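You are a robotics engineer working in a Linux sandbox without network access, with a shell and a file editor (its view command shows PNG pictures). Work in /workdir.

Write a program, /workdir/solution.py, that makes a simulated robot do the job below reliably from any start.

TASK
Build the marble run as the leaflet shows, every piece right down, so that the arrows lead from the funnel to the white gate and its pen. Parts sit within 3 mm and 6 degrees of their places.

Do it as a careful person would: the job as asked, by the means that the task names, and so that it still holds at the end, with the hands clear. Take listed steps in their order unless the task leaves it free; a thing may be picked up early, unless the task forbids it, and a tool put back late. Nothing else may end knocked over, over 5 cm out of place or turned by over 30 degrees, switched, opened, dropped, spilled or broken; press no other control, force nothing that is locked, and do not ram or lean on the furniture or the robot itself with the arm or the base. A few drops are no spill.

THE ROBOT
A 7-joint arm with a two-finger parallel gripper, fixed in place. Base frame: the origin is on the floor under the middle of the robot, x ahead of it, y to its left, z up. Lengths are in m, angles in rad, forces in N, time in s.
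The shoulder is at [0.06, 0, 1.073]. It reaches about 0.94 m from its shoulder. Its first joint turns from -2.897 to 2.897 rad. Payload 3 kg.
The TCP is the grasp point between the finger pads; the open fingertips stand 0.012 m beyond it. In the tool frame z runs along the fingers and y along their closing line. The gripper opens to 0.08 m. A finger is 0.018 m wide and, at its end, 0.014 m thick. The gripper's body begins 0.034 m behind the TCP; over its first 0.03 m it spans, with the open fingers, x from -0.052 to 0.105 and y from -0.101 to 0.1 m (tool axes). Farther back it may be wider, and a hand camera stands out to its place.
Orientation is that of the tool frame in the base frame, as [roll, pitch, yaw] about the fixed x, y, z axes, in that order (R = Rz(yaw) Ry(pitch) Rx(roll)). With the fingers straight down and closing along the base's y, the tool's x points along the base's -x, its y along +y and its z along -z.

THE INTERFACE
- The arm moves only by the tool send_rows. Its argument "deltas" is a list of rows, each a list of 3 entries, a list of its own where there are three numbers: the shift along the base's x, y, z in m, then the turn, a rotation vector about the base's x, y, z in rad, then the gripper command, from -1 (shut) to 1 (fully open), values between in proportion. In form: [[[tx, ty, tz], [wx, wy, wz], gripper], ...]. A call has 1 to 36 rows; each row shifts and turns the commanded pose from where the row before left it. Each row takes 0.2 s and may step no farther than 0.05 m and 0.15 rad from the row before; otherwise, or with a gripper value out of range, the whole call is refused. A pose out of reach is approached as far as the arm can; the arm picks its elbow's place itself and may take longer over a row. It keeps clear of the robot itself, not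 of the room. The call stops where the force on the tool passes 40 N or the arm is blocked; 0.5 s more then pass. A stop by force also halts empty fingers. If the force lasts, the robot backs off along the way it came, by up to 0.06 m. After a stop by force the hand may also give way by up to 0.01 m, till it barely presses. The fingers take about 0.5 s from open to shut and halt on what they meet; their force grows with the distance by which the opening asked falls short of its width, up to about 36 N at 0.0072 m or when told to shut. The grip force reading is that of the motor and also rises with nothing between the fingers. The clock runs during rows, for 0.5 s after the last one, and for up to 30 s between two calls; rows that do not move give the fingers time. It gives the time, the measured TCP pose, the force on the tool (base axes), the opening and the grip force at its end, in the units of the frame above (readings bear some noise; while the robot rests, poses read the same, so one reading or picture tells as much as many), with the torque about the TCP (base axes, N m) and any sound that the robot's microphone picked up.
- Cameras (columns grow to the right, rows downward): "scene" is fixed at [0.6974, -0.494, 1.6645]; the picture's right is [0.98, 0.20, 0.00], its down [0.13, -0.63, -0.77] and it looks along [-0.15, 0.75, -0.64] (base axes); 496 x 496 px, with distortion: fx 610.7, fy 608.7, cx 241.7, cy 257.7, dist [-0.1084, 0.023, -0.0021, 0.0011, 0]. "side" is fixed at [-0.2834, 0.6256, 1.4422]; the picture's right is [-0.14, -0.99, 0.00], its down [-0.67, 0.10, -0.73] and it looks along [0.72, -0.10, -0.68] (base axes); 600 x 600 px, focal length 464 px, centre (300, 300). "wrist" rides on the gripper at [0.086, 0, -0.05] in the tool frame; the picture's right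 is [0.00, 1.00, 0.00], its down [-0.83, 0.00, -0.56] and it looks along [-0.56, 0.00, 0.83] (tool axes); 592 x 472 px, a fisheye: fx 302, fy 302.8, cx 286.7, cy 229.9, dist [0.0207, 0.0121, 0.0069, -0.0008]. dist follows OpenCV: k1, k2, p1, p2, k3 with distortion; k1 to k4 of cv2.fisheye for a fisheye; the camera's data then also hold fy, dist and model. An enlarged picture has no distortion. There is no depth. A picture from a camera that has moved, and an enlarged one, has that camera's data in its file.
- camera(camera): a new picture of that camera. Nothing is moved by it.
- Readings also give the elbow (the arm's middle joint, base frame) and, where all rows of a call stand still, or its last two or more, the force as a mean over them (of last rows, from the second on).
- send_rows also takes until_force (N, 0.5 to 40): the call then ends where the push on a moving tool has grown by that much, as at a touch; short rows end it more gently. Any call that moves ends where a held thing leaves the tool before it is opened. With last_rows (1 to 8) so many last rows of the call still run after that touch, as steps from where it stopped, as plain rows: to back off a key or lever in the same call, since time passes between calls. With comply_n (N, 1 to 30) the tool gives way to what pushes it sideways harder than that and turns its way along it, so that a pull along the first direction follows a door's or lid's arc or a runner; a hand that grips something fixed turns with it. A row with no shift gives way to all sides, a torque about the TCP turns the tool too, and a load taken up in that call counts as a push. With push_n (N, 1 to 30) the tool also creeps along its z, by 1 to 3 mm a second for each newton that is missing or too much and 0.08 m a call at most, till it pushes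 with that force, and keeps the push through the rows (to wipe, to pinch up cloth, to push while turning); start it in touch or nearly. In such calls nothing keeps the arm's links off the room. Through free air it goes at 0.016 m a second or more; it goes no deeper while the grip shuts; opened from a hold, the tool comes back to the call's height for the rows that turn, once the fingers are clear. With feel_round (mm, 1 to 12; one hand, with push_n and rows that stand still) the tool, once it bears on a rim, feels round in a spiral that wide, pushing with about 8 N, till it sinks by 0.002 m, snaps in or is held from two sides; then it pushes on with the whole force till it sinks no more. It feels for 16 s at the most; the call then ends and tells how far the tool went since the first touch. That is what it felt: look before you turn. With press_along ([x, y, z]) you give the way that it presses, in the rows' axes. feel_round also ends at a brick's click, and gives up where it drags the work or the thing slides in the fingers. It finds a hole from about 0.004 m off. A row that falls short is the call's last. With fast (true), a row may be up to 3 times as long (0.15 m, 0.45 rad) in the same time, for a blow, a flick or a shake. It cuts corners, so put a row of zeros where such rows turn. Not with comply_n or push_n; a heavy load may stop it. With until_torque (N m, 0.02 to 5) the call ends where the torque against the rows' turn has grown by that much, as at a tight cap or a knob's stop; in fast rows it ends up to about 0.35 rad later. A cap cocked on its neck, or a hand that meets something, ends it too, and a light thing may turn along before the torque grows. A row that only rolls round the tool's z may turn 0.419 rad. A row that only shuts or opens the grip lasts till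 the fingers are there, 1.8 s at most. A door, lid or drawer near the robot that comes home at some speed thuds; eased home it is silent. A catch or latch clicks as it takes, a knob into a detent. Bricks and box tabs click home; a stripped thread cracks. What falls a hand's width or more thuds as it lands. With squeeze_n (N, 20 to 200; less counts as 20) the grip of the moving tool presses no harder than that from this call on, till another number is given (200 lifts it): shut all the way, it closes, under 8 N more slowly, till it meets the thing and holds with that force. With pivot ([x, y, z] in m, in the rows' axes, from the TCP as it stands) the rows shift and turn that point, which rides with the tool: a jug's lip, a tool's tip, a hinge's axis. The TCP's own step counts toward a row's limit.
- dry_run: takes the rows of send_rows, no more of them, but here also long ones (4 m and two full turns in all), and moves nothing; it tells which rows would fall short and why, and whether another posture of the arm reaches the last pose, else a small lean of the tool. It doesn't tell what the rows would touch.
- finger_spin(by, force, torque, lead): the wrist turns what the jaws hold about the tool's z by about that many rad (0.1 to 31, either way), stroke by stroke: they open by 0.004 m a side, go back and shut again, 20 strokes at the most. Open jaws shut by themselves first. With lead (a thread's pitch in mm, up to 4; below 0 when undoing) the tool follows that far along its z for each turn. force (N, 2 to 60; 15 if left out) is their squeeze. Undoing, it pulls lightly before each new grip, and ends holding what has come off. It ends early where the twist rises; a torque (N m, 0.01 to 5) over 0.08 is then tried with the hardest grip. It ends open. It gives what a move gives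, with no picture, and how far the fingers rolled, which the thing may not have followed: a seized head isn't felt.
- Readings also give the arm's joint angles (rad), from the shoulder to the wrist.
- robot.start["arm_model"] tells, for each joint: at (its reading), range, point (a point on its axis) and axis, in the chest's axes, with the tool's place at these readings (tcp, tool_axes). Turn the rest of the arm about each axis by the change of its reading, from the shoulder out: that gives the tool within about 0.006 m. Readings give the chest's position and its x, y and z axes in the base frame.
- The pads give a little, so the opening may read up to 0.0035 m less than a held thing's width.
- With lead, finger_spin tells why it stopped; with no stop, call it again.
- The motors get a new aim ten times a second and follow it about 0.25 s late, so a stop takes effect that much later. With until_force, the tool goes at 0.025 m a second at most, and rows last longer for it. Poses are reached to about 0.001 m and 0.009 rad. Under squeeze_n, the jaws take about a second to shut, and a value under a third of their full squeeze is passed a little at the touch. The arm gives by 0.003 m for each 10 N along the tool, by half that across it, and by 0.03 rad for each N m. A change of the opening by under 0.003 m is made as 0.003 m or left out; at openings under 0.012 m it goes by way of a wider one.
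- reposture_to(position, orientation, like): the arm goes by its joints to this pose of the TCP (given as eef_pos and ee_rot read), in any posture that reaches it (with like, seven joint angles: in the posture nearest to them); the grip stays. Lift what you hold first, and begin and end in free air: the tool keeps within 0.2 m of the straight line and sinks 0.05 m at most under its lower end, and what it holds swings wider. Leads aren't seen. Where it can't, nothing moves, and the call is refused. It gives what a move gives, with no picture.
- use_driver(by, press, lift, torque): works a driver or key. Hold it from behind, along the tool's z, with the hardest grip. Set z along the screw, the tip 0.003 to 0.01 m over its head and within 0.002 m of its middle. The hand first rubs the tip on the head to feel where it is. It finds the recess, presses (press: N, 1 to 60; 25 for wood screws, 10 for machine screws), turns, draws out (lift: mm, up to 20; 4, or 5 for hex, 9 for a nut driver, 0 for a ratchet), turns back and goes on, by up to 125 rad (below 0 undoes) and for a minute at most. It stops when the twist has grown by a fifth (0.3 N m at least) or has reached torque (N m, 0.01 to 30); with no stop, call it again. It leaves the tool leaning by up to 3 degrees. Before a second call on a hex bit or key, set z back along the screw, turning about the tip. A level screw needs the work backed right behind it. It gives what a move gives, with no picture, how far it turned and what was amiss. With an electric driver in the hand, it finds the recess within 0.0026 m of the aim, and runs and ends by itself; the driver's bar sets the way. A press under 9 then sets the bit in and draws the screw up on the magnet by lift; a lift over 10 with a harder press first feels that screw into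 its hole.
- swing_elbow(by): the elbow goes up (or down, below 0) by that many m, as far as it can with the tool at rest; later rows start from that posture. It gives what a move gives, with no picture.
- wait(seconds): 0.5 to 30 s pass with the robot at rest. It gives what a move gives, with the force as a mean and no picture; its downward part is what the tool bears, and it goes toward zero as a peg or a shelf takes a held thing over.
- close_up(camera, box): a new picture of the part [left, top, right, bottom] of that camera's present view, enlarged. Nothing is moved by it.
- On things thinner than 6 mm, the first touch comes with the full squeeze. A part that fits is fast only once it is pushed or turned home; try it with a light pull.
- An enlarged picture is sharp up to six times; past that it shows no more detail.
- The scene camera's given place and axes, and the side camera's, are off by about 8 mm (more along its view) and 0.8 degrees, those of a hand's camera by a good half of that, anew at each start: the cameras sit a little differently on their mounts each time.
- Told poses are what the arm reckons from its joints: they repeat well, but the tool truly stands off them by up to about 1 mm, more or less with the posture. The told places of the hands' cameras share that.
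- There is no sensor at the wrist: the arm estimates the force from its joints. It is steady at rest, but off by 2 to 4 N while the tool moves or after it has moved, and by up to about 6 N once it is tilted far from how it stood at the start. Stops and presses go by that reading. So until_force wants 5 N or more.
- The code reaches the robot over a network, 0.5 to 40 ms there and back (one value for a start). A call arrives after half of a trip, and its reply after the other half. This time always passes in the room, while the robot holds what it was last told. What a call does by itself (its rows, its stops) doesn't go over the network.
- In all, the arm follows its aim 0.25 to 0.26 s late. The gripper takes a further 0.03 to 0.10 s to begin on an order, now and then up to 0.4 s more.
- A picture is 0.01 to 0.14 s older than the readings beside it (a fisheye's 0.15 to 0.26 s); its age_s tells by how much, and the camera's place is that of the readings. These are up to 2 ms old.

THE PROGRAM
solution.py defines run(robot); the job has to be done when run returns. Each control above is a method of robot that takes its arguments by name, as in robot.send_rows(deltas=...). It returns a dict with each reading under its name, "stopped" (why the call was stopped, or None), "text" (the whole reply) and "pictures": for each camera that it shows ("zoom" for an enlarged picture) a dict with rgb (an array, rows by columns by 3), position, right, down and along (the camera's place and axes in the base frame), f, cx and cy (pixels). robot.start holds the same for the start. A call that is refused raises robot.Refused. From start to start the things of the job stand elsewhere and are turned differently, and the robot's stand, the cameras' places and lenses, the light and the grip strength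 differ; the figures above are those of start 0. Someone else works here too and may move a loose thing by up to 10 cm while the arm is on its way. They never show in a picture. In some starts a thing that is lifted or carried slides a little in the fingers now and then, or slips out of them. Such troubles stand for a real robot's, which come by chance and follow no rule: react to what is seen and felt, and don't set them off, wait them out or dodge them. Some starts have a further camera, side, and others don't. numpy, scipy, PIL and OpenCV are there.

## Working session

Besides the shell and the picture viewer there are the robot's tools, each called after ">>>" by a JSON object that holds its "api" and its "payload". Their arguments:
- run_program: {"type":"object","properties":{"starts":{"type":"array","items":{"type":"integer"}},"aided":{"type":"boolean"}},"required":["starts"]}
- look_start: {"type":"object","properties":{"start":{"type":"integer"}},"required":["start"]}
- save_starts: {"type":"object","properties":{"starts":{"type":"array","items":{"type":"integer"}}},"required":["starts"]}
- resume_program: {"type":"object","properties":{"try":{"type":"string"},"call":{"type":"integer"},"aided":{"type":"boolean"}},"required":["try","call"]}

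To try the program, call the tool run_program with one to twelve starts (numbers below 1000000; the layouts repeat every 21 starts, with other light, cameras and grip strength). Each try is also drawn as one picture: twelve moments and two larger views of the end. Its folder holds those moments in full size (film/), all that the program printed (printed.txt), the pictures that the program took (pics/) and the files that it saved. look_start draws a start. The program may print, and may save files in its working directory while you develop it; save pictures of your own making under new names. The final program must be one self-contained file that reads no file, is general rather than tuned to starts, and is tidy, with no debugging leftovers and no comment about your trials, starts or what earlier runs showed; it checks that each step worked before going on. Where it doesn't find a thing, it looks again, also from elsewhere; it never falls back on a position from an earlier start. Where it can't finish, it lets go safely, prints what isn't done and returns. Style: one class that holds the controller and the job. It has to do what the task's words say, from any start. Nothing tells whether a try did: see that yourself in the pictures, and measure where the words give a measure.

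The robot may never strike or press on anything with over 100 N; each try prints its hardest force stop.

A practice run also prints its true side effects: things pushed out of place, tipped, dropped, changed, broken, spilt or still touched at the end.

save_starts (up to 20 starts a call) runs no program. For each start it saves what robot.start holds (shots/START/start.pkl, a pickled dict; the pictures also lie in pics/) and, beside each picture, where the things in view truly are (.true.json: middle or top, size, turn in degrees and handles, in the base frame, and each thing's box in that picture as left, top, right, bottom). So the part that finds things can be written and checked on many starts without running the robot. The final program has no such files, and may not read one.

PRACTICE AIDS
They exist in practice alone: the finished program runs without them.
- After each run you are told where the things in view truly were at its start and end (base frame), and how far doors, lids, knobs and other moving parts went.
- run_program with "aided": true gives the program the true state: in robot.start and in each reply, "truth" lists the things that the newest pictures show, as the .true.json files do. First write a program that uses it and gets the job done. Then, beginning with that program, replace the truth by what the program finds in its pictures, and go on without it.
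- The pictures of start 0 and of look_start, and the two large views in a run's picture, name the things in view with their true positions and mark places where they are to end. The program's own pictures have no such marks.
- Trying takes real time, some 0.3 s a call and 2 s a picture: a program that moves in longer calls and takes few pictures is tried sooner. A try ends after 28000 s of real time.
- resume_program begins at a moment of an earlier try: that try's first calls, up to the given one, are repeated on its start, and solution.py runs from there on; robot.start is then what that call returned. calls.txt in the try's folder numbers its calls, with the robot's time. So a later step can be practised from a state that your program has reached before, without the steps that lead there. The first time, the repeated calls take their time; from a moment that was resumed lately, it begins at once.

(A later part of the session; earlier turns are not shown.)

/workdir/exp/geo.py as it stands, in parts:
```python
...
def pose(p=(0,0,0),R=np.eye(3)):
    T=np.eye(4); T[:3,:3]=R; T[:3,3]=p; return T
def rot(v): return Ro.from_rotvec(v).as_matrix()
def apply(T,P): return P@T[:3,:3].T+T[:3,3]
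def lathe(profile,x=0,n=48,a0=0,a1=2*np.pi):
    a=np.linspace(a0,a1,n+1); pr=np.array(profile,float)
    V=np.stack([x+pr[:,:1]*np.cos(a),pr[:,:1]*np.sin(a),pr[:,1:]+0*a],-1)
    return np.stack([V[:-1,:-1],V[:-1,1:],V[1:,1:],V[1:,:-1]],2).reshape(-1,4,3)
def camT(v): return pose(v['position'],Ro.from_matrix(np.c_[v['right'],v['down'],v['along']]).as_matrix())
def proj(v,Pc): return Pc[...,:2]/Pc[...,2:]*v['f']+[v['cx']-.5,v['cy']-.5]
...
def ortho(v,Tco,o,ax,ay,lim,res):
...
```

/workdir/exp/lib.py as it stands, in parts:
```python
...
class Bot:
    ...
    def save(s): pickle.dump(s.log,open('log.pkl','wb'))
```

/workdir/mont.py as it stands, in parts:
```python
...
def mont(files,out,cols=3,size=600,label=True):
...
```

View /tmp/a.png

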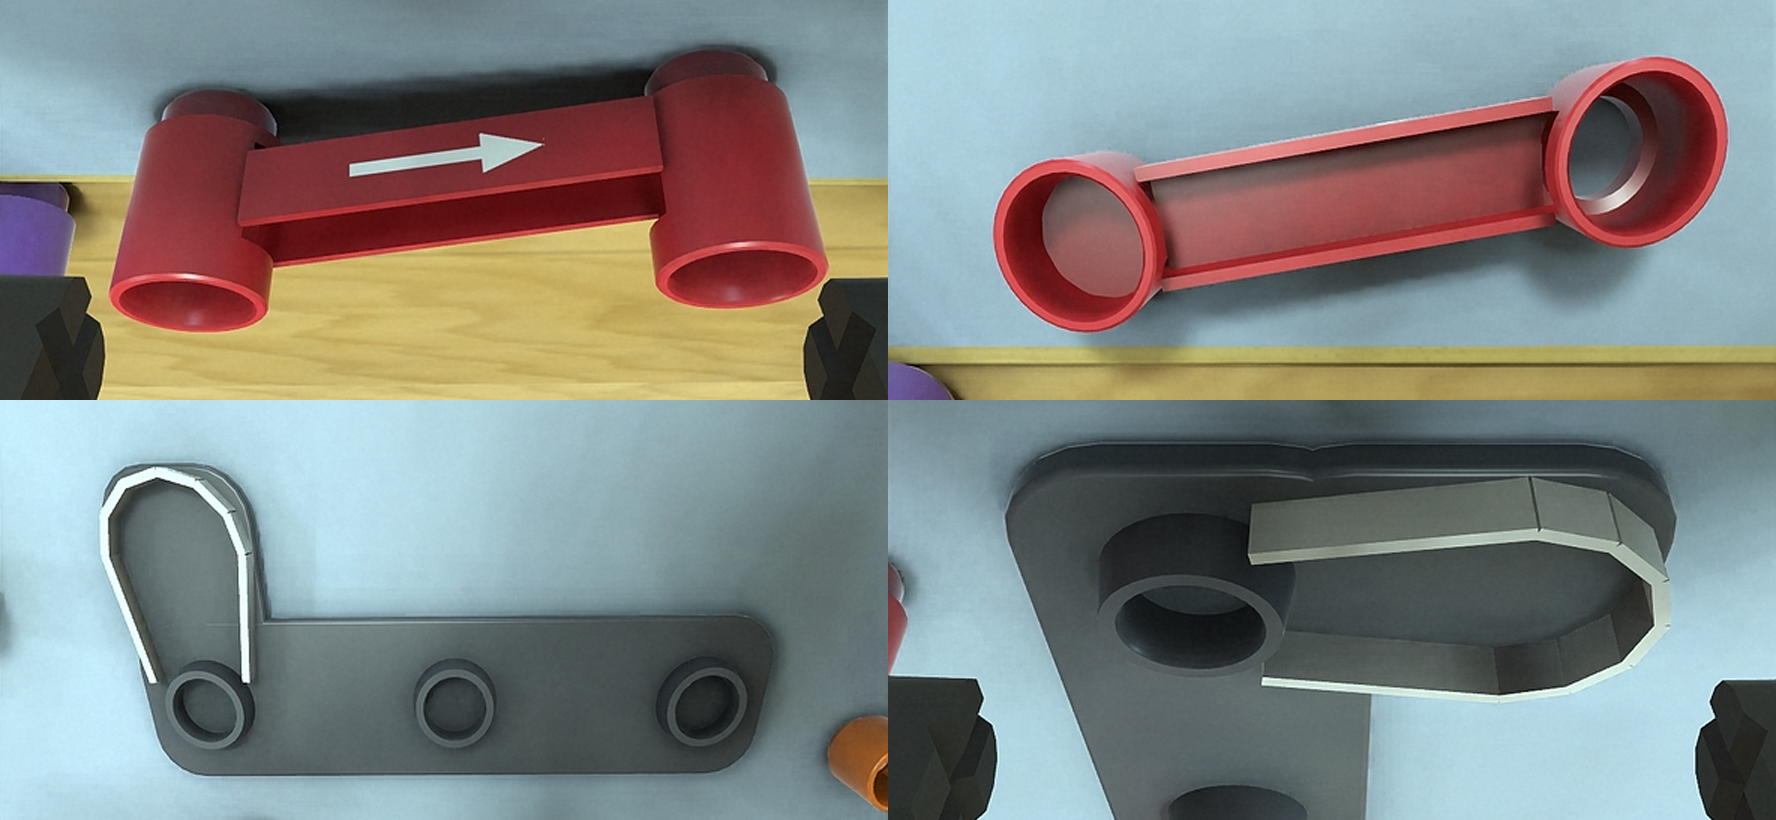

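```bash
cd /workdir && cat > exp/shape.py <<'E'
import sys; sys.path.insert(0,'/workdir/exp')
from geo import *
def sweep(rings):
    V=np.array(rings,float)
    return np.stack([V[:-1,:-1],V[:-1,1:],V[1:,1:],V[1:,:-1]],2).reshape(-1,4,3)
def tube(q,x=0):
    return lathe([(9,0),(q['rs0'],0),(q['rs'],q['zs']),(q['ro'],q['zs']),(q['ro'],q['h']),(q['ri'],q['h']),(q['ri'],q['zs']+1),(9,q['zs']+1)],x)
def gate(q):
    w=np.radians(q['wa']); a=-np.pi/2
    lo=[(0,0),(q['rs0'],0),(q['rs'],q['zs']),(q['ro'],q['zs']),(q['ro'],q['w0'])]; hi=[(q['ro'],q['w1']),(q['ro'],q['h']),(q['ri'],q['h']),(q['ri'],q['w1'])]
    fl=[(q['ri'],q['w0']),(0,q['w0'])]
    return np.concatenate([lathe(lo+hi+fl,0,36,a+w,a+2*np.pi-w),lathe(lo+fl,0,12,a-w,a+w),lathe(hi+hi[:1],0,12,a-w,a+w)])
def chute(q):
    o,i,b,t=q['to'],q['ti'],q['tb'],q['tt']
    sec=[(-o,b),(o,b),(o,t),(i,t),(i,q['tf']),(-i,q['tf']),(-i,t),(-o,t),(-o,b)]
    tr=sweep([[(x,y,z-q['sl']*x/50) for y,z in sec] for x in (-45,45)])
    ar=[]
    for s in (-1,1):
        for poly in ([(q['a0'],-q['as']),(q['a1'],-q['as']),(q['a1'],q['as']),(q['a0'],q['as'])],[(q['a1'],-q['ah']),(q['a2'],0),(q['a1'],q['ah']),(q['a1'],0)]):
            ar.append([(x,s*(o+.2),q['az']+z-q['sl']*x/50) for x,z in poly[::-s]])
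    return np.concatenate([tube(q,-55),tube(q,55),tr,ar])
def funnel(q):
    return lathe([(9,0),(q['rs0'],0),(q['rs'],q['zs']),(q['fn'],q['zs']),(q['fn'],q['f1']),(29,q['f2']),(29,q['fh']),(q['fi'],q['fh']),(q['fi'],q['f3']),(q['fr'],q['f4']),(9,0)])
def spire(q):
    return lathe([(0,0),(q['rs0'],0),(q['rs'],q['zs']),(16,q['zs']),(16,q['s1']),(q['sr'],q['sh']),(0,q['sh'])])
def plate(x0,x1,y0,y1,rs,h):
    P=[]
    for k,(cx,cy,r) in enumerate([(x1-rs[0],y1-rs[0],rs[0]),(x0+rs[1],y1-rs[1],rs[1]),(x0+rs[2],y0+rs[2],rs[2]),(x1-rs[3],y0+rs[3],rs[3])]):
        P+=[(cx+r*np.cos(a),cy+r*np.sin(a)) for a in (k+np.linspace(0,1,7))*np.pi/2]
    P=np.array(P+P[:1]); c=P*0+P.mean(0)
    return sweep([np.c_[p,np.full(len(P),z)] for p,z in ((c,0),(P,0),(P,h),(c,h))])
def base(q):
    Q=[plate(-q['bl'],q['bl'],-q['bw'],q['bw'],[q['br']]*4,q['bh']),plate(110-q['pw'],110+q['pw'],-q['pl'],-12,[q['pr']]*4,q['bh']-.3)]
    Q+=[lathe([(q['so'],q['bh']),(q['so'],q['sz']),(q['si'],q['sz']),(q['si'],q['bh'])],x) for x in (-110,0,110)]
    def wall(d,z):
        return [(110-q['wx']-d,-q['wy'],z)]+[(110+(q['wr']+d)*np.cos(a),-q['wc']+(q['wr']+d)*np.sin(a),z) for a in np.linspace(np.pi,2*np.pi,7)]+[(110+q['wx']+d,-q['wy'],z)]
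    d=q['wd']; Q.append(sweep([wall(d,q['bh']),wall(d,q['wz']),wall(-d,q['wz']),wall(-d,q['bh'])]))
    return np.concatenate(Q)
def topo(Q,step=1.5):
    N=np.cross(Q[:,2]-Q[:,0],Q[:,3]-Q[:,1]); N/=np.linalg.norm(N,axis=1)[:,None]
    E={}
    for f,quad in enumerate(np.round(Q,3)+0.):
        for k in range(4):
            a,b=tuple(quad[k]),tuple(quad[(k+1)%4])
            if a!=b: E.setdefault((min(a,b),max(a,b)),[]).append((f,k))
    S=[]
    for l in E.values():
        (f,k),g=l[0],l[-1][0]; n=int(np.ceil(np.linalg.norm(Q[f,k]-Q[f,(k+1)%4])/step-.4)) or 1
        for t in (np.arange(n)+.5)/n: S.append((f,k,g,f==g or N[f]@N[g]<.9,t))
    S=np.array(S); return S[:,0].astype(int),S[:,1].astype(int),S[:,2].astype(int),S[:,3]>0,S[:,4],N
def pts(Q,tp):
    f,k,g,sh,t,N=tp; a,b=Q[f,k],Q[f,(k+1)%4]; return a+(b-a)*t[:,None],(b-a)/np.linalg.norm(b-a,axis=1)[:,None]
def visible(Q,tp,eye):
    f,k,g,sh,t,N=tp; P,_=pts(Q,tp); front=((eye-Q[:,0])*N).sum(1)>0
    idx=np.flatnonzero((front[f]!=front[g])|(sh&front[f]))
    V=Q[front]-eye; D=P[idx]-eye; S=np.cross(np.roll(V,-1,1),V)
    ins=((D@S.reshape(-1,3).T).reshape(len(D),-1,4)>=0).all(2)
    tt=(V[:,0]*N[front]).sum(1)/(D@N[front].T-1e-12)
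    return idx[~(ins&(tt<1-.3/np.linalg.norm(D,axis=1))[...,:] if False else ins&(tt<(1-.3/np.linalg.norm(D,axis=1))[:,None])).any(1)]
def measure(img,u,n,sig):
    L=int(3*sig+3); t=np.arange(-L,L+.1,.5); U=(u[:,None]+n[:,None]*t[:,None]).astype(np.float32)
    I=cv2.remap(img,U[...,0],U[...,1],cv2.INTER_CUBIC); g=np.linalg.norm(I[:,2:]-I[:,:-2],axis=2); t=t[2:-2]
    a,b,c=g[:,:-2],g[:,1:-1],g[:,2:]; pk=(b>a)&(b>=c)&(b>3)
    sc=pk*np.sqrt(b)*np.exp(-.5*(t/sig)**2); j=sc.argmax(1); i=np.arange(len(u)); a,b,c=a[i,j],b[i,j],c[i,j]
    return t[j]+.25*(a-c)/np.minimum(a-2*b+c,-1e-6)*pk[i,j],pk[i,j]*b/(b+8)
def imgof(v): return cv2.GaussianBlur(v['rgb'].astype(np.float32),(0,0),.9)
def un(v,T,P,D):
    u=proj(v,apply(T,P*1e-3)); d=proj(v,apply(T,(P+D*.1)*1e-3))-u; n=np.c_[-d[:,1],d[:,0]]; return u,n/np.linalg.norm(n,axis=1)[:,None]
def shift(v,T,Q,tp,R=45):
    P,D=pts(Q,tp); i=visible(Q,tp,np.linalg.inv(T)[:3,3]*1e3); u,n=un(v,T,P[i],D[i]); I=np.log(imgof(v)+20)
    gx,gy=cv2.Sobel(I,-1,1,0),cv2.Sobel(I,-1,0,1); m=(gx*gx+gy*gy).sum(2)+.1
    F=cv2.GaussianBlur(np.dstack([(gx*gx-gy*gy).sum(2)/m,(2*gx*gy).sum(2)/m]),(0,0),1.5); w=np.c_[n[:,0]**2-n[:,1]**2,2*n[:,0]*n[:,1]]
    best=(-9,)
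    for s in (.96,.98,1,1.02,1.04):
      G=np.mgrid[-R:R+1:2,-R:R+1:2].reshape(2,-1).T; U=np.clip(np.round(u.mean(0)+(u-u.mean(0))*s+G[:,None]).astype(int),0,591)
      sc=(F[U[...,1],U[...,0]]*w).sum(2).mean(1); best=max(best,(sc.max(),s,tuple(G[sc.argmax()])))
    c=apply(T,P[i].mean(0)*1e-3); T=T.copy(); T[:3,3]+=(c+np.r_[np.array(best[2])*c[2]/v['f'],0])/best[1]-c; return T
q=dict(rs0=12.5,rs=12.5,zs=9,ro=15.75,h=45,ri=13.2,wa=50,w0=12,w1=34,to=12,ti=9.5,tb=12,tt=28,tf=15,sl=3,a0=-20,a1=8,a2=20,ah=4,az=20,fn=15.75,f1=17,f2=31,fh=43,fi=26.5,f3=31,fr=9.5,f4=17,s1=21,sr=2,sh=49,
       bl=140,bw=30,br=15,bh=6,pw=27,pl=95,pr=18,so=16.5,si=13.2,sz=17,wx=17,wy=10,wr=23,wc=68,wd=1.5,wz=20); q['as']=1.4
if __name__=='__main__':
  L=pickle.load(open('/workdir/runs/005_start17/log.pkl','rb')); L0=pickle.load(open('/workdir/runs/004_start0/log.pkl','rb'))
  obs=[]
  def add(v,fn,p,yaw,s=1):
    T=np.linalg.inv(camT(v))@pose(p,rot([0,0,np.radians(yaw)])); T[:3,3]/=s; Q=fn(q); obs.append([v,fn,shift(v,T,Q,topo(Q)),imgof(v)])
  for i in range(6): add(L[i][2],chute,[.63,-.233,.747],99)
  for i in range(6,14): add(L[i][2],base,[.5505,-.079,.747],-90)
  add(L[14][2],funnel,[.496,-.379,.747],0); add(L[15][2],spire,[.489,.291,.747],0)
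  for i in (16,17,18): add(L[i][2],gate,[.38,-.228,.747],-50)
  for tag,cam,v,l,t in L0:
    if tag=='funnel': add(v,funnel,[.662,.31,.746],0,.94)
    if tag=='spire': add(v,spire,[.221,.592,.746],0,.94)
    if tag=='yellow': add(v,tube,[.616,.16,.74],0,.94)
  keys=list(q); q0=dict(q)
  for it,sig in enumerate([6,6,5,4,4,3,3,2.5,2,2,1.5,1.5,1,1,1]):
    H=np.zeros((len(keys)+6*len(obs),)*2); g=np.zeros(len(H)); cache={}; res=[]; ims=[]
    for o,(v,fn,T,img) in enumerate(obs):
      if fn not in cache:
        Q=fn(q); tp=topo(Q); P,D=pts(Q,tp); cache[fn]=Q,tp,P,D,np.array([pts(fn({**q,k:q[k]+.01}),tp)[0]-P for k in keys])
      Q,tp,P,D,dP=cache[fn]; i=visible(Q,tp,np.linalg.inv(T)[:3,3]*1e3); u,n=un(v,T,P[i],D[i]); r,w=measure(img,u,n,sig)
      w=w*((u>5)&(u<586)).all(1)/(1+(r/sig*1.5)**2)**2
      J=np.zeros((len(i),len(H)))
      J[:,:len(keys)]=((proj(v,apply(T,(P[i]+dP[:,i])*1e-3))-u)*n).sum(2).T/.01
      for k in range(6):
        e=np.eye(6)[k]*1e-5; J[:,len(keys)+6*o+k]=((proj(v,apply(T@pose(e[:3],rot(e[3:])),P[i]*1e-3))-u)*n).sum(1)/1e-5
      H+=J.T@(J*w[:,None]); g+=J.T@(w*r); res.append(np.sqrt((w*r*r).sum()/w.sum()))
      im=v['rgb'][...,::-1].copy()
      for a,ww in zip(u,w): cv2.circle(im,tuple(np.round(a*8).astype(int)),8,(0,255,0) if ww>.2 else (0,255,255),-1,cv2.LINE_AA,3)
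      ims.append(im)
    d=np.linalg.solve(H+np.diag([1e4 if it<2 else 3]*len(keys)+[1e5,1e5,1e5,1e3,1e3,1e3]*len(obs)),g)
    for k,x in zip(keys,d): q[k]+=x
    for o,ob in enumerate(obs): e=d[len(keys)+6*o:][:6]; ob[2]=ob[2]@pose(e[:3],rot(e[3:]))
  print(np.array(res)); print({k:round(float(x),2) for k,x in q.items()})
  pickle.dump((q,[(o[0],o[1].__name__,o[2]) for o in obs]),open('/tmp/shape.pkl','wb'))
  sys.path.insert(0,'/workdir'); from mont import mont
  mont([ims[i] for i in (0,1,3,6,8,12,14,15,17,19,24,29)],'/tmp/a.png',4,480)
E
time python3 exp/shape.py
```

```text
[0.204 0.258 0.218 0.235 0.28  0.245 0.335 0.42  0.387 0.353 0.359 0.351 0.319 0.417 0.196 0.214 0.312 0.33  0.288 0.411 0.253 0.426 0.242 0.144 0.258 0.144 0.305 0.249 0.351 0.227 0.368]
{'rs0': 12.36, 'rs': 14.35, 'zs': 8.41, 'ro': 15.91, 'h': 44.36, 'ri': 13.83, 'wa': 52.14, 'w0': 12.44, 'w1': 34.05, 'to': 12.02, 'ti': 9.47, 'tb': 12.85, 'tt': 28.89, 'tf': 15.97, 'sl': 3.75, 'a0': -19.97, 'a1': 6.97, 'a2': 20.15, 'ah': 4.63, 'az': 20.89, 'fn': 16.05, 'f1': 16.42, 'f2': 30.4, 'fh': 42.44, 'fi': 26.44, 'f3': 31.44, 'fr': 9.3, 'f4': 16.34, 's1': 20.5, 'sr': 2.01, 'sh': 48.65, 'bl': 140.75, 'bw': 33.73, 'br': 19.64, 'bh': 6.04, 'pw': 26.62, 'pl': 92.33, 'pr': 15.96, 'so': 15.93, 'si': 14.42, 'sz': 19.06, 'wx': 17.67, 'wy': 10.39, 'wr': 25.34, 'wc': 65.13, 'wd': 0.06, 'wz': 19.44, 'as': 1.44}
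real	0m21.814s
user	0m34.090s
sys	0m1.033s
```

View /tmp/a.png

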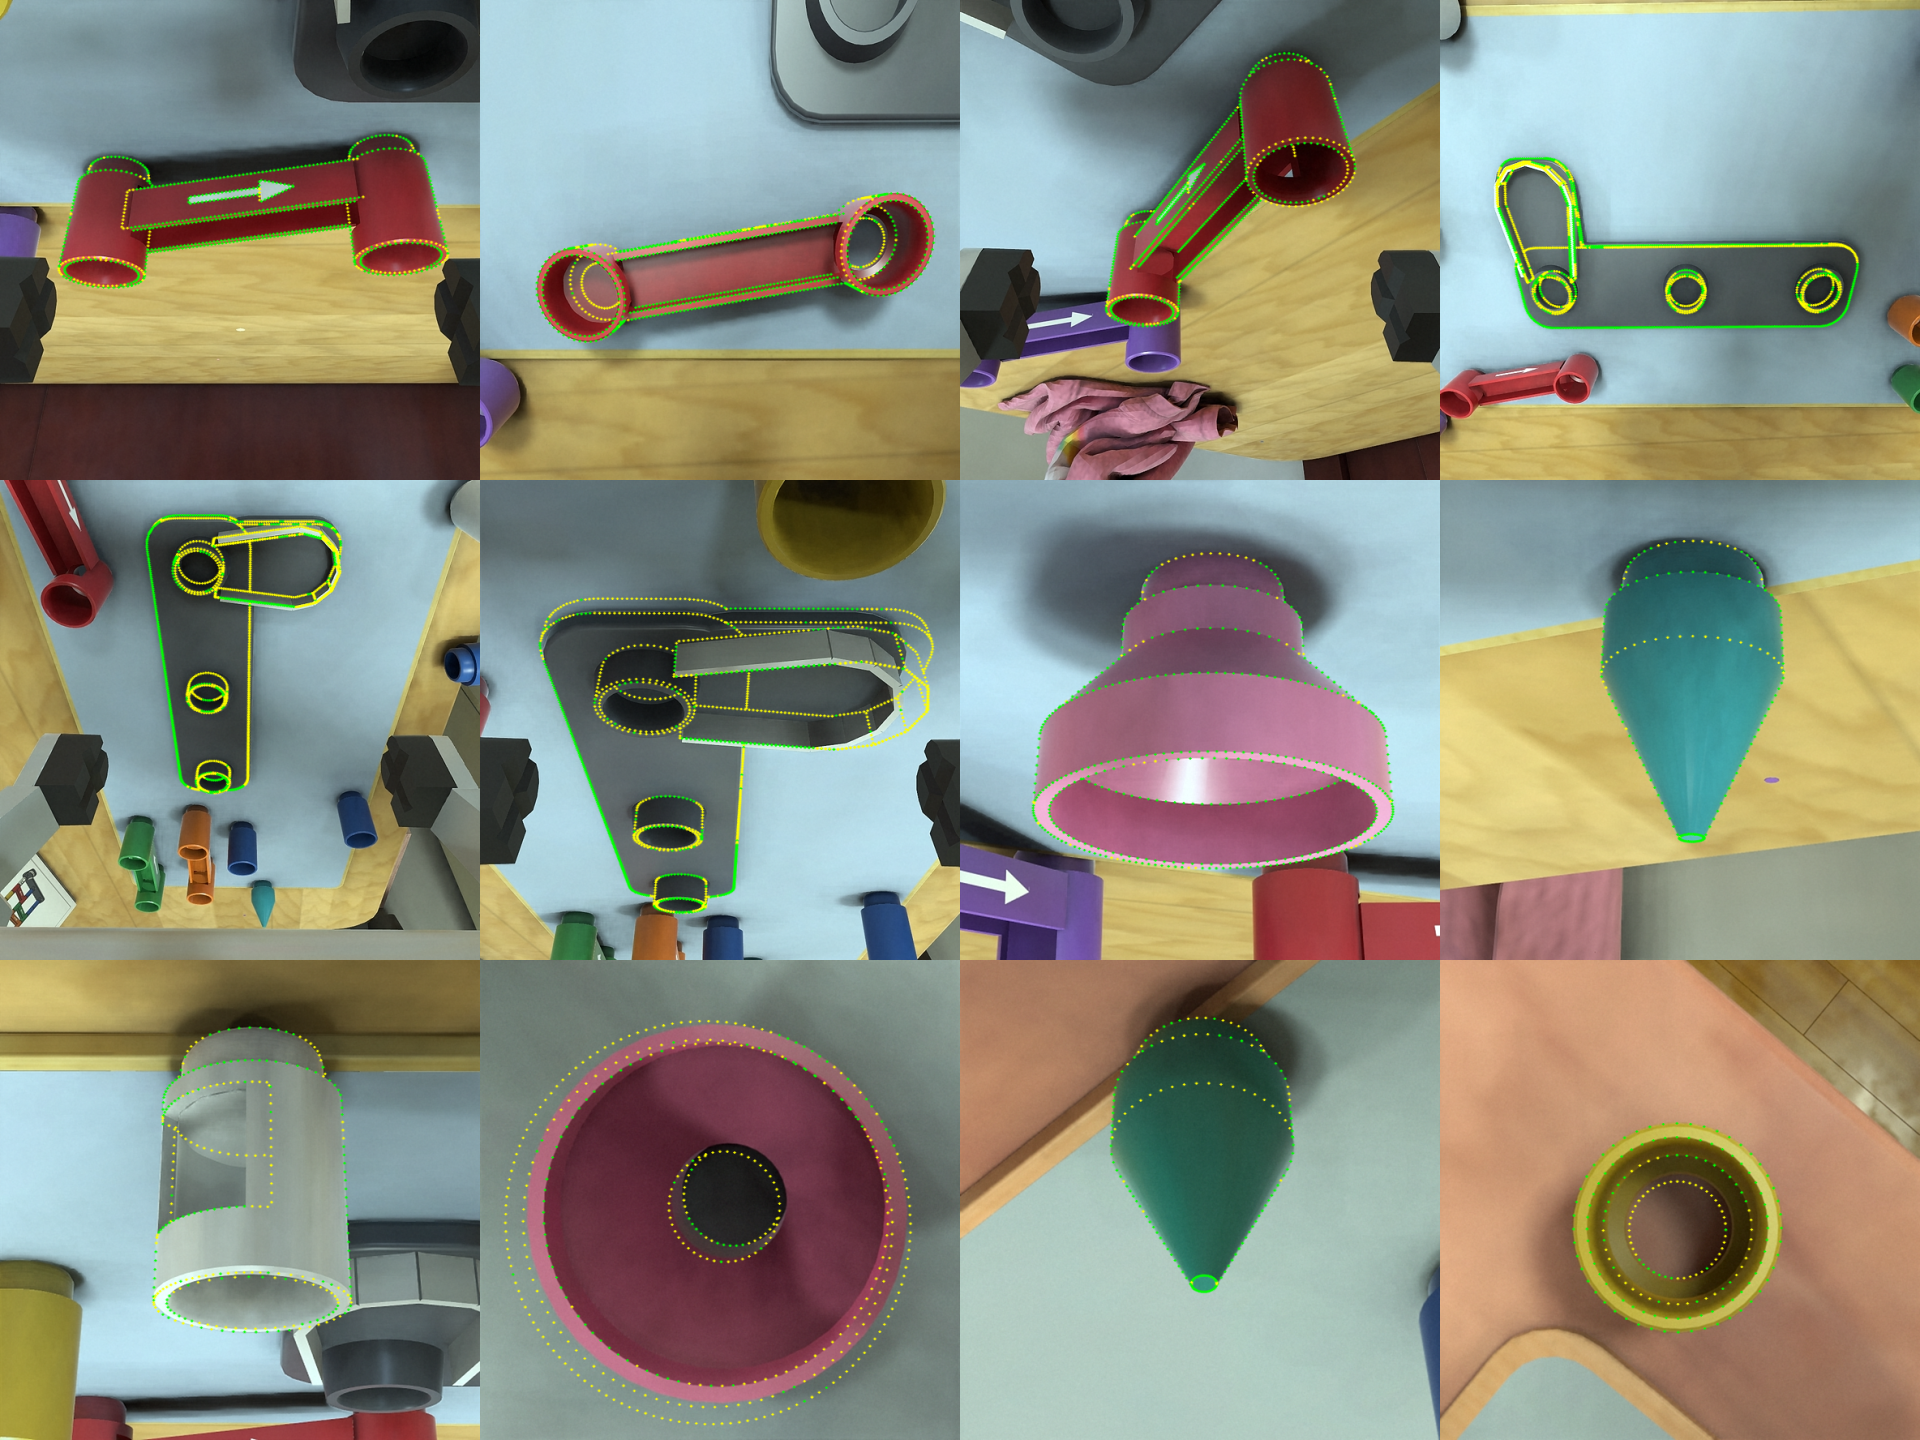

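```bash
cd /workdir && cat > /tmp/t.py <<'E'
import sys; sys.path.insert(0,'/workdir/exp'); sys.path.insert(0,'/workdir')
from geo import *
from scipy.optimize import least_squares
q,obs=pickle.load(open('/tmp/shape.pkl','rb'))
def res(x):
    M=pose(x[:3],rot(x[3:6])); r=[]; To=pose(np.array([.63,-.233,.747])+x[6:9],rot([0,0,np.radians(99)+x[9]])); P=np.array([[-.055,0,.02],[.055,0,.02]])
    for v,n,T in obs[:6]: r+=list((apply(camT(v)@M@T,P)-apply(To,P)).ravel())
    for i,p in ((14,[.496,-.379,.767]),(15,[.489,.291,.767])): r+=list(apply(camT(obs[i][0])@M@obs[i][2],np.array([0,0,.02]))-p)
    return np.r_[r,x[6:9]]*1e3
s=least_squares(res,np.zeros(10),loss='soft_l1',f_scale=.5); print(s.x*1e3,s.fun); M=pose(s.x[:3],rot(s.x[3:6])); np.save('/tmp/M17.npy',M)
Tb=pose([.5505,-.079,.747],rot([0,0,-np.pi/2]))
f=lambda i,T:(obs[i][0],np.linalg.inv(camT(obs[i][0])@M)@T)
a=ortho(*f(6,Tb),[0,0,20],[1,0,0],[0,1,0],[70,150,-100,40],.2)
b=ortho(*f(6,Tb),[0,0,6],[1,0,0],[0,1,0],[70,150,-100,40],.2)
c=ortho(*f(12,Tb),[0,0,20],[1,0,0],[0,1,0],[70,150,-100,40],.2)
d=ortho(*f(10,Tb),[0,0,20],[1,0,0],[0,1,0],[70,150,-100,40],.2)
cv2.imwrite('/tmp/a.png',(255*(np.hstack([a,b,c,d])/255)**.7).astype(np.uint8))
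E
python3 /tmp/t.py
```

```text
[-1.629  2.053 -8.028  5.161 -3.663 -4.365 -0.203  0.457  0.086 -4.384] [ 0.238 -0.028 -0.05   0.099 -0.049  0.231 -0.152 -0.051 -0.168 -0.057 -0.036 -0.429 -0.04  -0.149  0.256  0.095 -0.128  0.227  0.077  0.113 -0.494 -0.089  0.087 -0.072 -0.23  -0.041  0.362 -0.202
 -0.037  0.157  0.009  0.425 -0.348  0.047  0.429  0.276  0.232  0.103  0.416  0.679  1.226 -0.083 -0.203  0.457  0.086]
```

View /tmp/a.png

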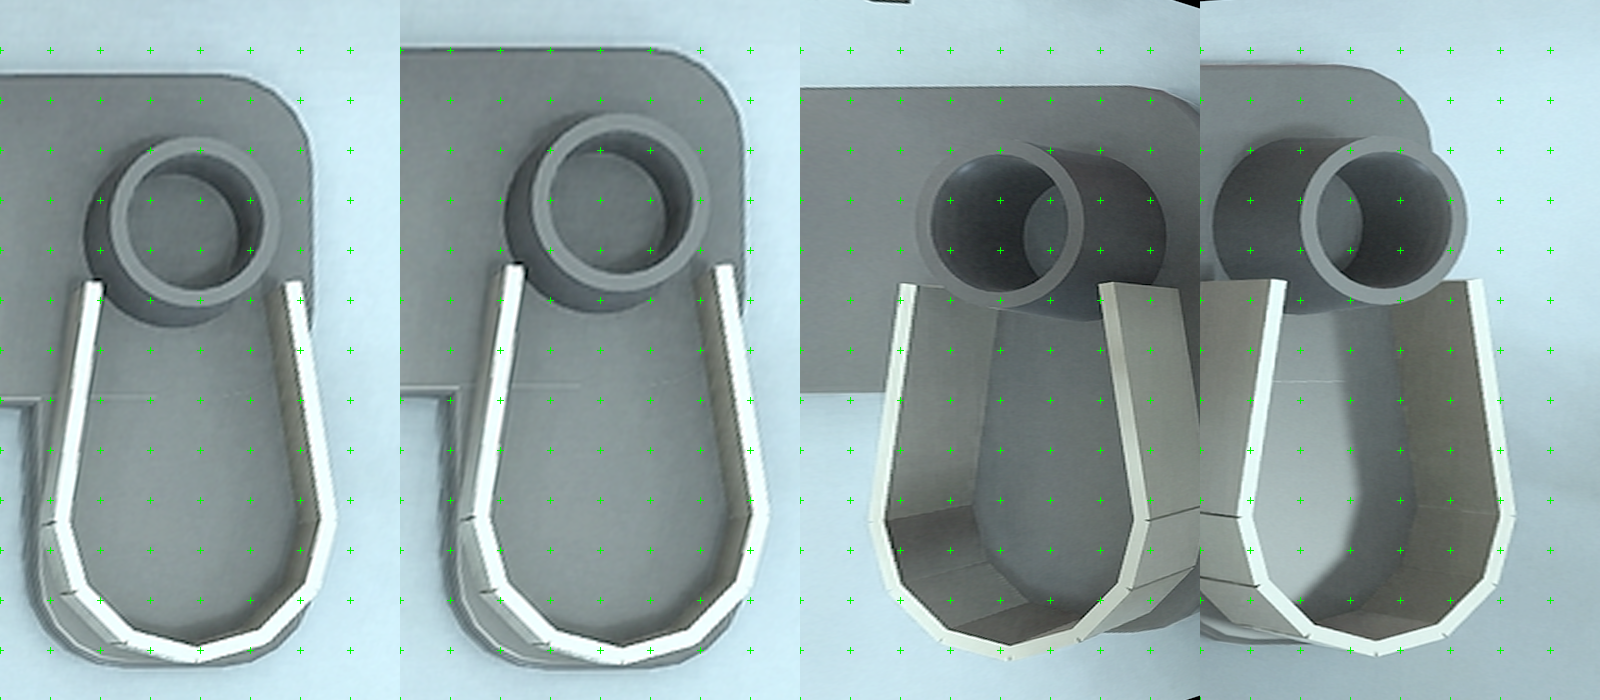

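```bash
cd /workdir && cat > /tmp/t.py <<'E'
import sys; sys.path.insert(0,'/workdir/exp'); sys.path.insert(0,'/workdir')
from geo import *
from scipy.optimize import least_squares
q,obs=pickle.load(open('/tmp/shape.pkl','rb'))
pp=dict(funnel=[.662,.31,.746],spire=[.221,.592,.746],tube=[.616,.16,.7404])
def res(x):
    M=pose(x[:3],rot(x[3:6])); r=[]
    for v,n,T in obs[19:]:
        k=list(pp).index(n)
        r+=list(apply(camT(v)@M,.94*apply(T,np.array([0,0,.03])))-pp[n]-[0,0,.03*.94]-x[6+3*k:9+3*k])
    return np.r_[r,x[6:],x[3:6]*.03]*1e3
s=least_squares(res,np.zeros(15),loss='cauchy',f_scale=.5); print(s.x*1e3,s.fun); M=pose(s.x[:3],rot(s.x[3:6])); np.save('/tmp/M0.npy',M)
E
python3 /tmp/t.py
python3 - <<'E'
s=open('/workdir/exp/shape.py').read()
s=s.replace("T=np.linalg.inv(camT(v))@pose","T=np.linalg.inv(camT(v)@np.load('/tmp/M17.npy' if s==1 else '/tmp/M0.npy'))@pose").replace("R=45","R=8").replace("(.96,.98,1,1.02,1.04)","(.99,1,1.01)").replace("R+1:2","R+1")
s=s.replace("[.5505,-.079,.747]","[.5465,-.078,.747]").replace("[6,6,5,4,4,3,3,2.5,2,2,1.5,1.5,1,1,1]","[3,3,3,3,3,3,3,2.5,2,2,1.5,1.5,1.5,1.5,1,1,1]")
s=s.replace("if __name__","q.update(rs0=12.5,rs=13.3,ri=13.5,zs=9,wa=38,tb=13,tt=29,tf=16,sl=3.75,a1=7,ah=4.6,az=21,fn=16,f3=32,bw=34,br=20,pw=29,pl=91,pr=20,so=16.7,si=13.7,sz=18,wx=20,wy=12,wr=26,wc=60)\nif __name__")
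s=s.replace("[1e5,1e5,1e5,1e3,1e3,1e3]","[1e6,1e6,1e6,1e5,1e5,1e3]").replace("(0,1,3,6,8,12,14,15,17,19,24,29)],'/tmp/a.png',4,480","(1,5,10,12,17,18)],'/tmp/a.png',3,592")
open('/workdir/exp/shape.py','w').write(s)
E
python3 exp/shape.py
```

```text
[  1.905  -2.105 -10.967  -7.089  -8.347   1.97   -0.004   0.184  10.272  -0.104   0.125  -0.087   0.12    0.129   0.141] [ -1.197   0.072  -0.112  -1.727  -1.273 -10.023   0.328   0.017   1.168   0.08    0.618  -9.898  -1.476  -0.01    0.14    0.177   0.189  -1.625  -0.19   -0.506  -0.108   0.061   0.279   0.03
   0.266  -1.971   0.036  -0.077   0.599  -2.001  -0.095   0.731  -0.004   0.074  -0.677   0.288  -0.004   0.184  10.272  -0.104   0.125  -0.087   0.12    0.129   0.141  -0.213  -0.25    0.059]
[0.204 0.257 0.218 0.237 0.284 0.244 0.229 0.237 0.209 0.3   0.399 0.339 0.273 0.274 0.197 0.199 0.259 0.282 0.285 0.256 0.247 0.243 0.237 0.135 0.254 0.145 0.305 0.409 0.325 0.231 0.368]
{'rs0': 12.21, 'rs': 14.36, 'zs': 8.54, 'ro': 15.9, 'h': 44.49, 'ri': 13.83, 'wa': 38.55, 'w0': 10.91, 'w1': 34.41, 'to': 12.02, 'ti': 9.46, 'tb': 12.99, 'tt': 29.02, 'tf': 16.11, 'sl': 3.75, 'a0': -19.97, 'a1': 7.0, 'a2': 20.16, 'ah': 4.62, 'az': 21.02, 'fn': 16.03, 'f1': 16.58, 'f2': 30.56, 'fh': 42.61, 'fi': 26.44, 'f3': 31.61, 'fr': 9.42, 'f4': 16.39, 's1': 20.48, 'sr': 2.01, 'sh': 48.71, 'bl': 139.4, 'bw': 34.58, 'br': 19.41, 'bh': 6.54, 'pw': 29.66, 'pl': 89.47, 'pr': 19.39, 'so': 16.99, 'si': 13.79, 'sz': 19.12, 'wx': 19.88, 'wy': 11.95, 'wr': 26.91, 'wc': 59.85, 'wd': 1.56, 'wz': 18.29, 'as': 1.44}
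```

View /tmp/a.png

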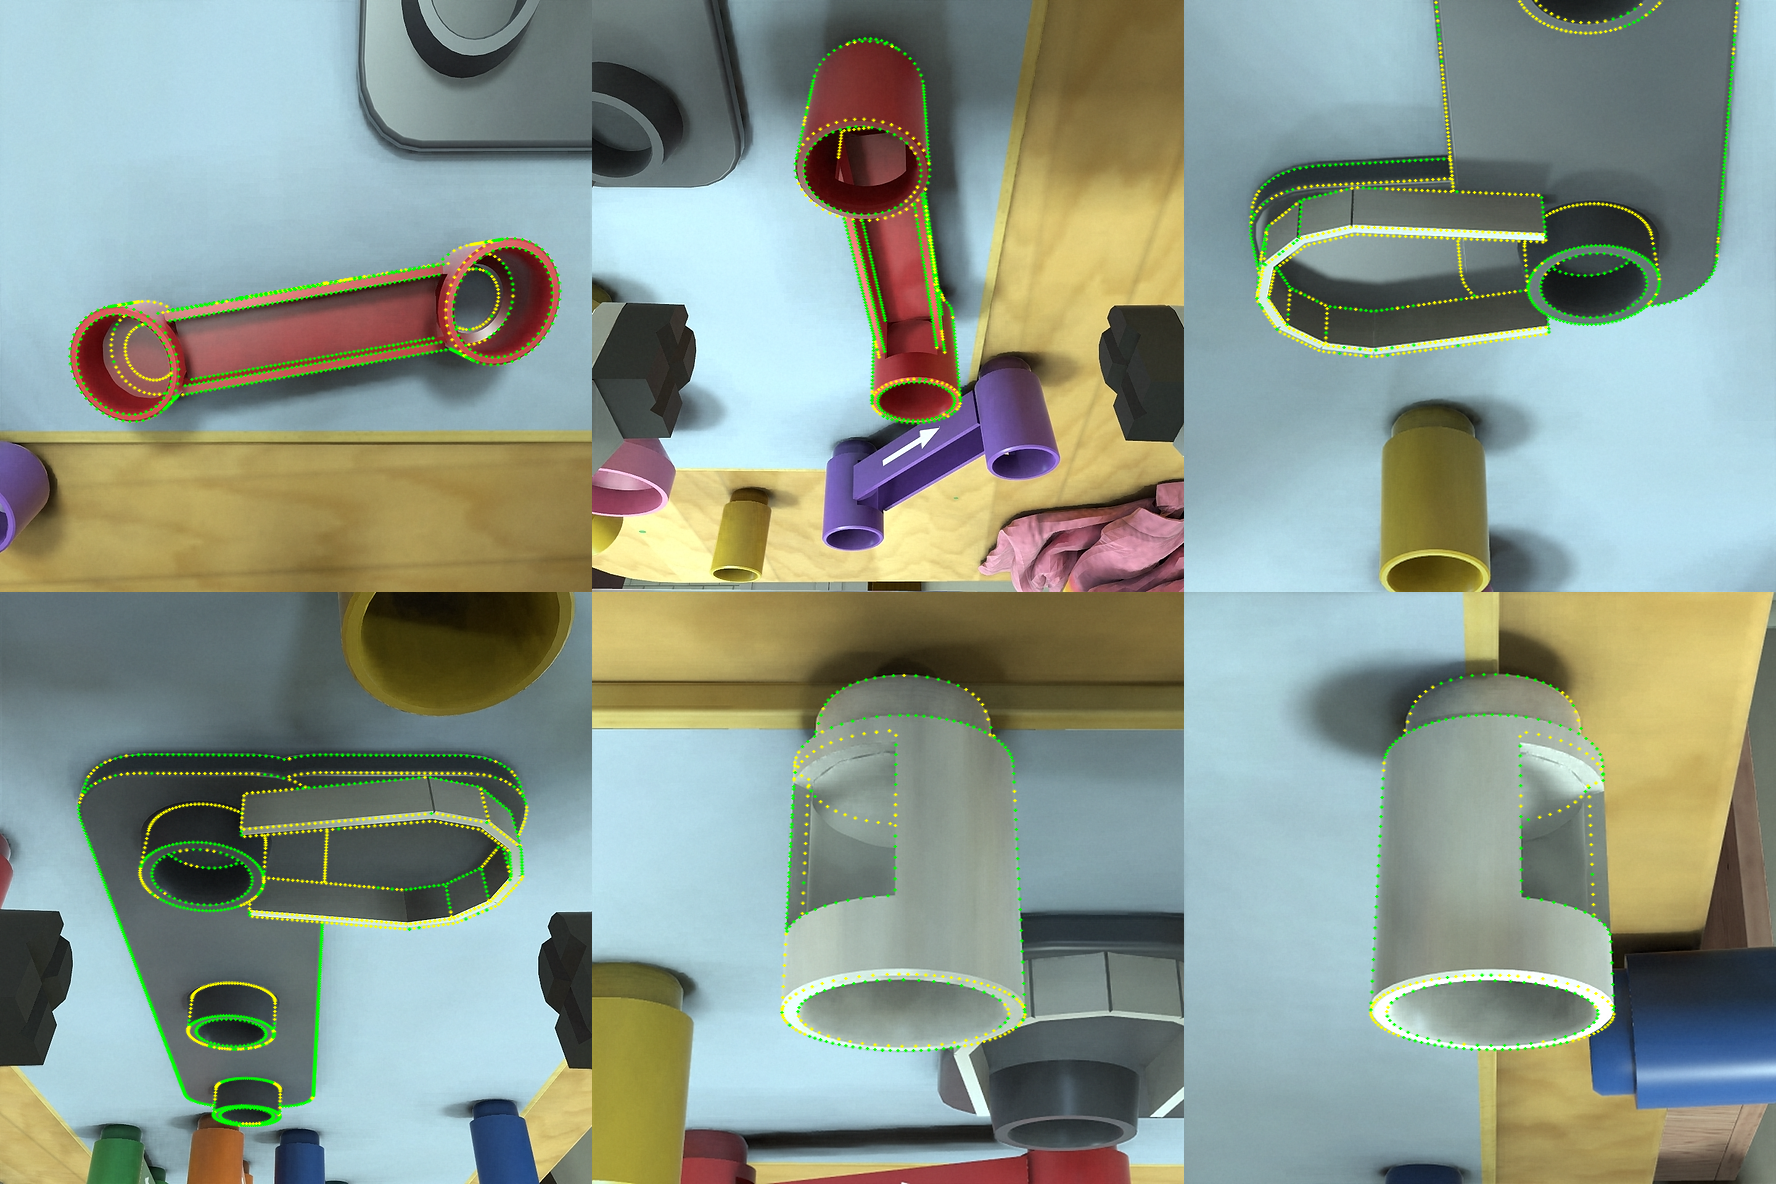

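```bash
cd /workdir && cat > /tmp/t.py <<'E'
import sys; sys.path.insert(0,'/workdir/exp'); sys.path.insert(0,'/workdir')
from geo import *
q,obs=pickle.load(open('/tmp/shape.pkl','rb'))
def side(i,lim):
    v,n,T=obs[i]; e=np.linalg.inv(T)[:3,3]; a=np.array([-e[1],e[0],0]); a/=np.linalg.norm(a)
    return ortho(v,T,[0,0,0],a,[0,0,1],lim,.1)
def top(i,z,x=0): 
    v,n,T=obs[i]; return ortho(v,T,[x,0,z],[1,0,0],[0,1,0],[-20,20,-20,20],.1)
a=np.hstack([side(i,[-20,20,-10,55]) for i in (16,18,15,14)]); b=np.hstack([top(29,q['h']),top(1,q['h'],-55),top(1,q['h'],55),top(16,q['h'])])
cv2.imwrite('/tmp/a.png',np.vstack([a,b]))
E
python3 /tmp/t.py
```

```text
(no output)
```

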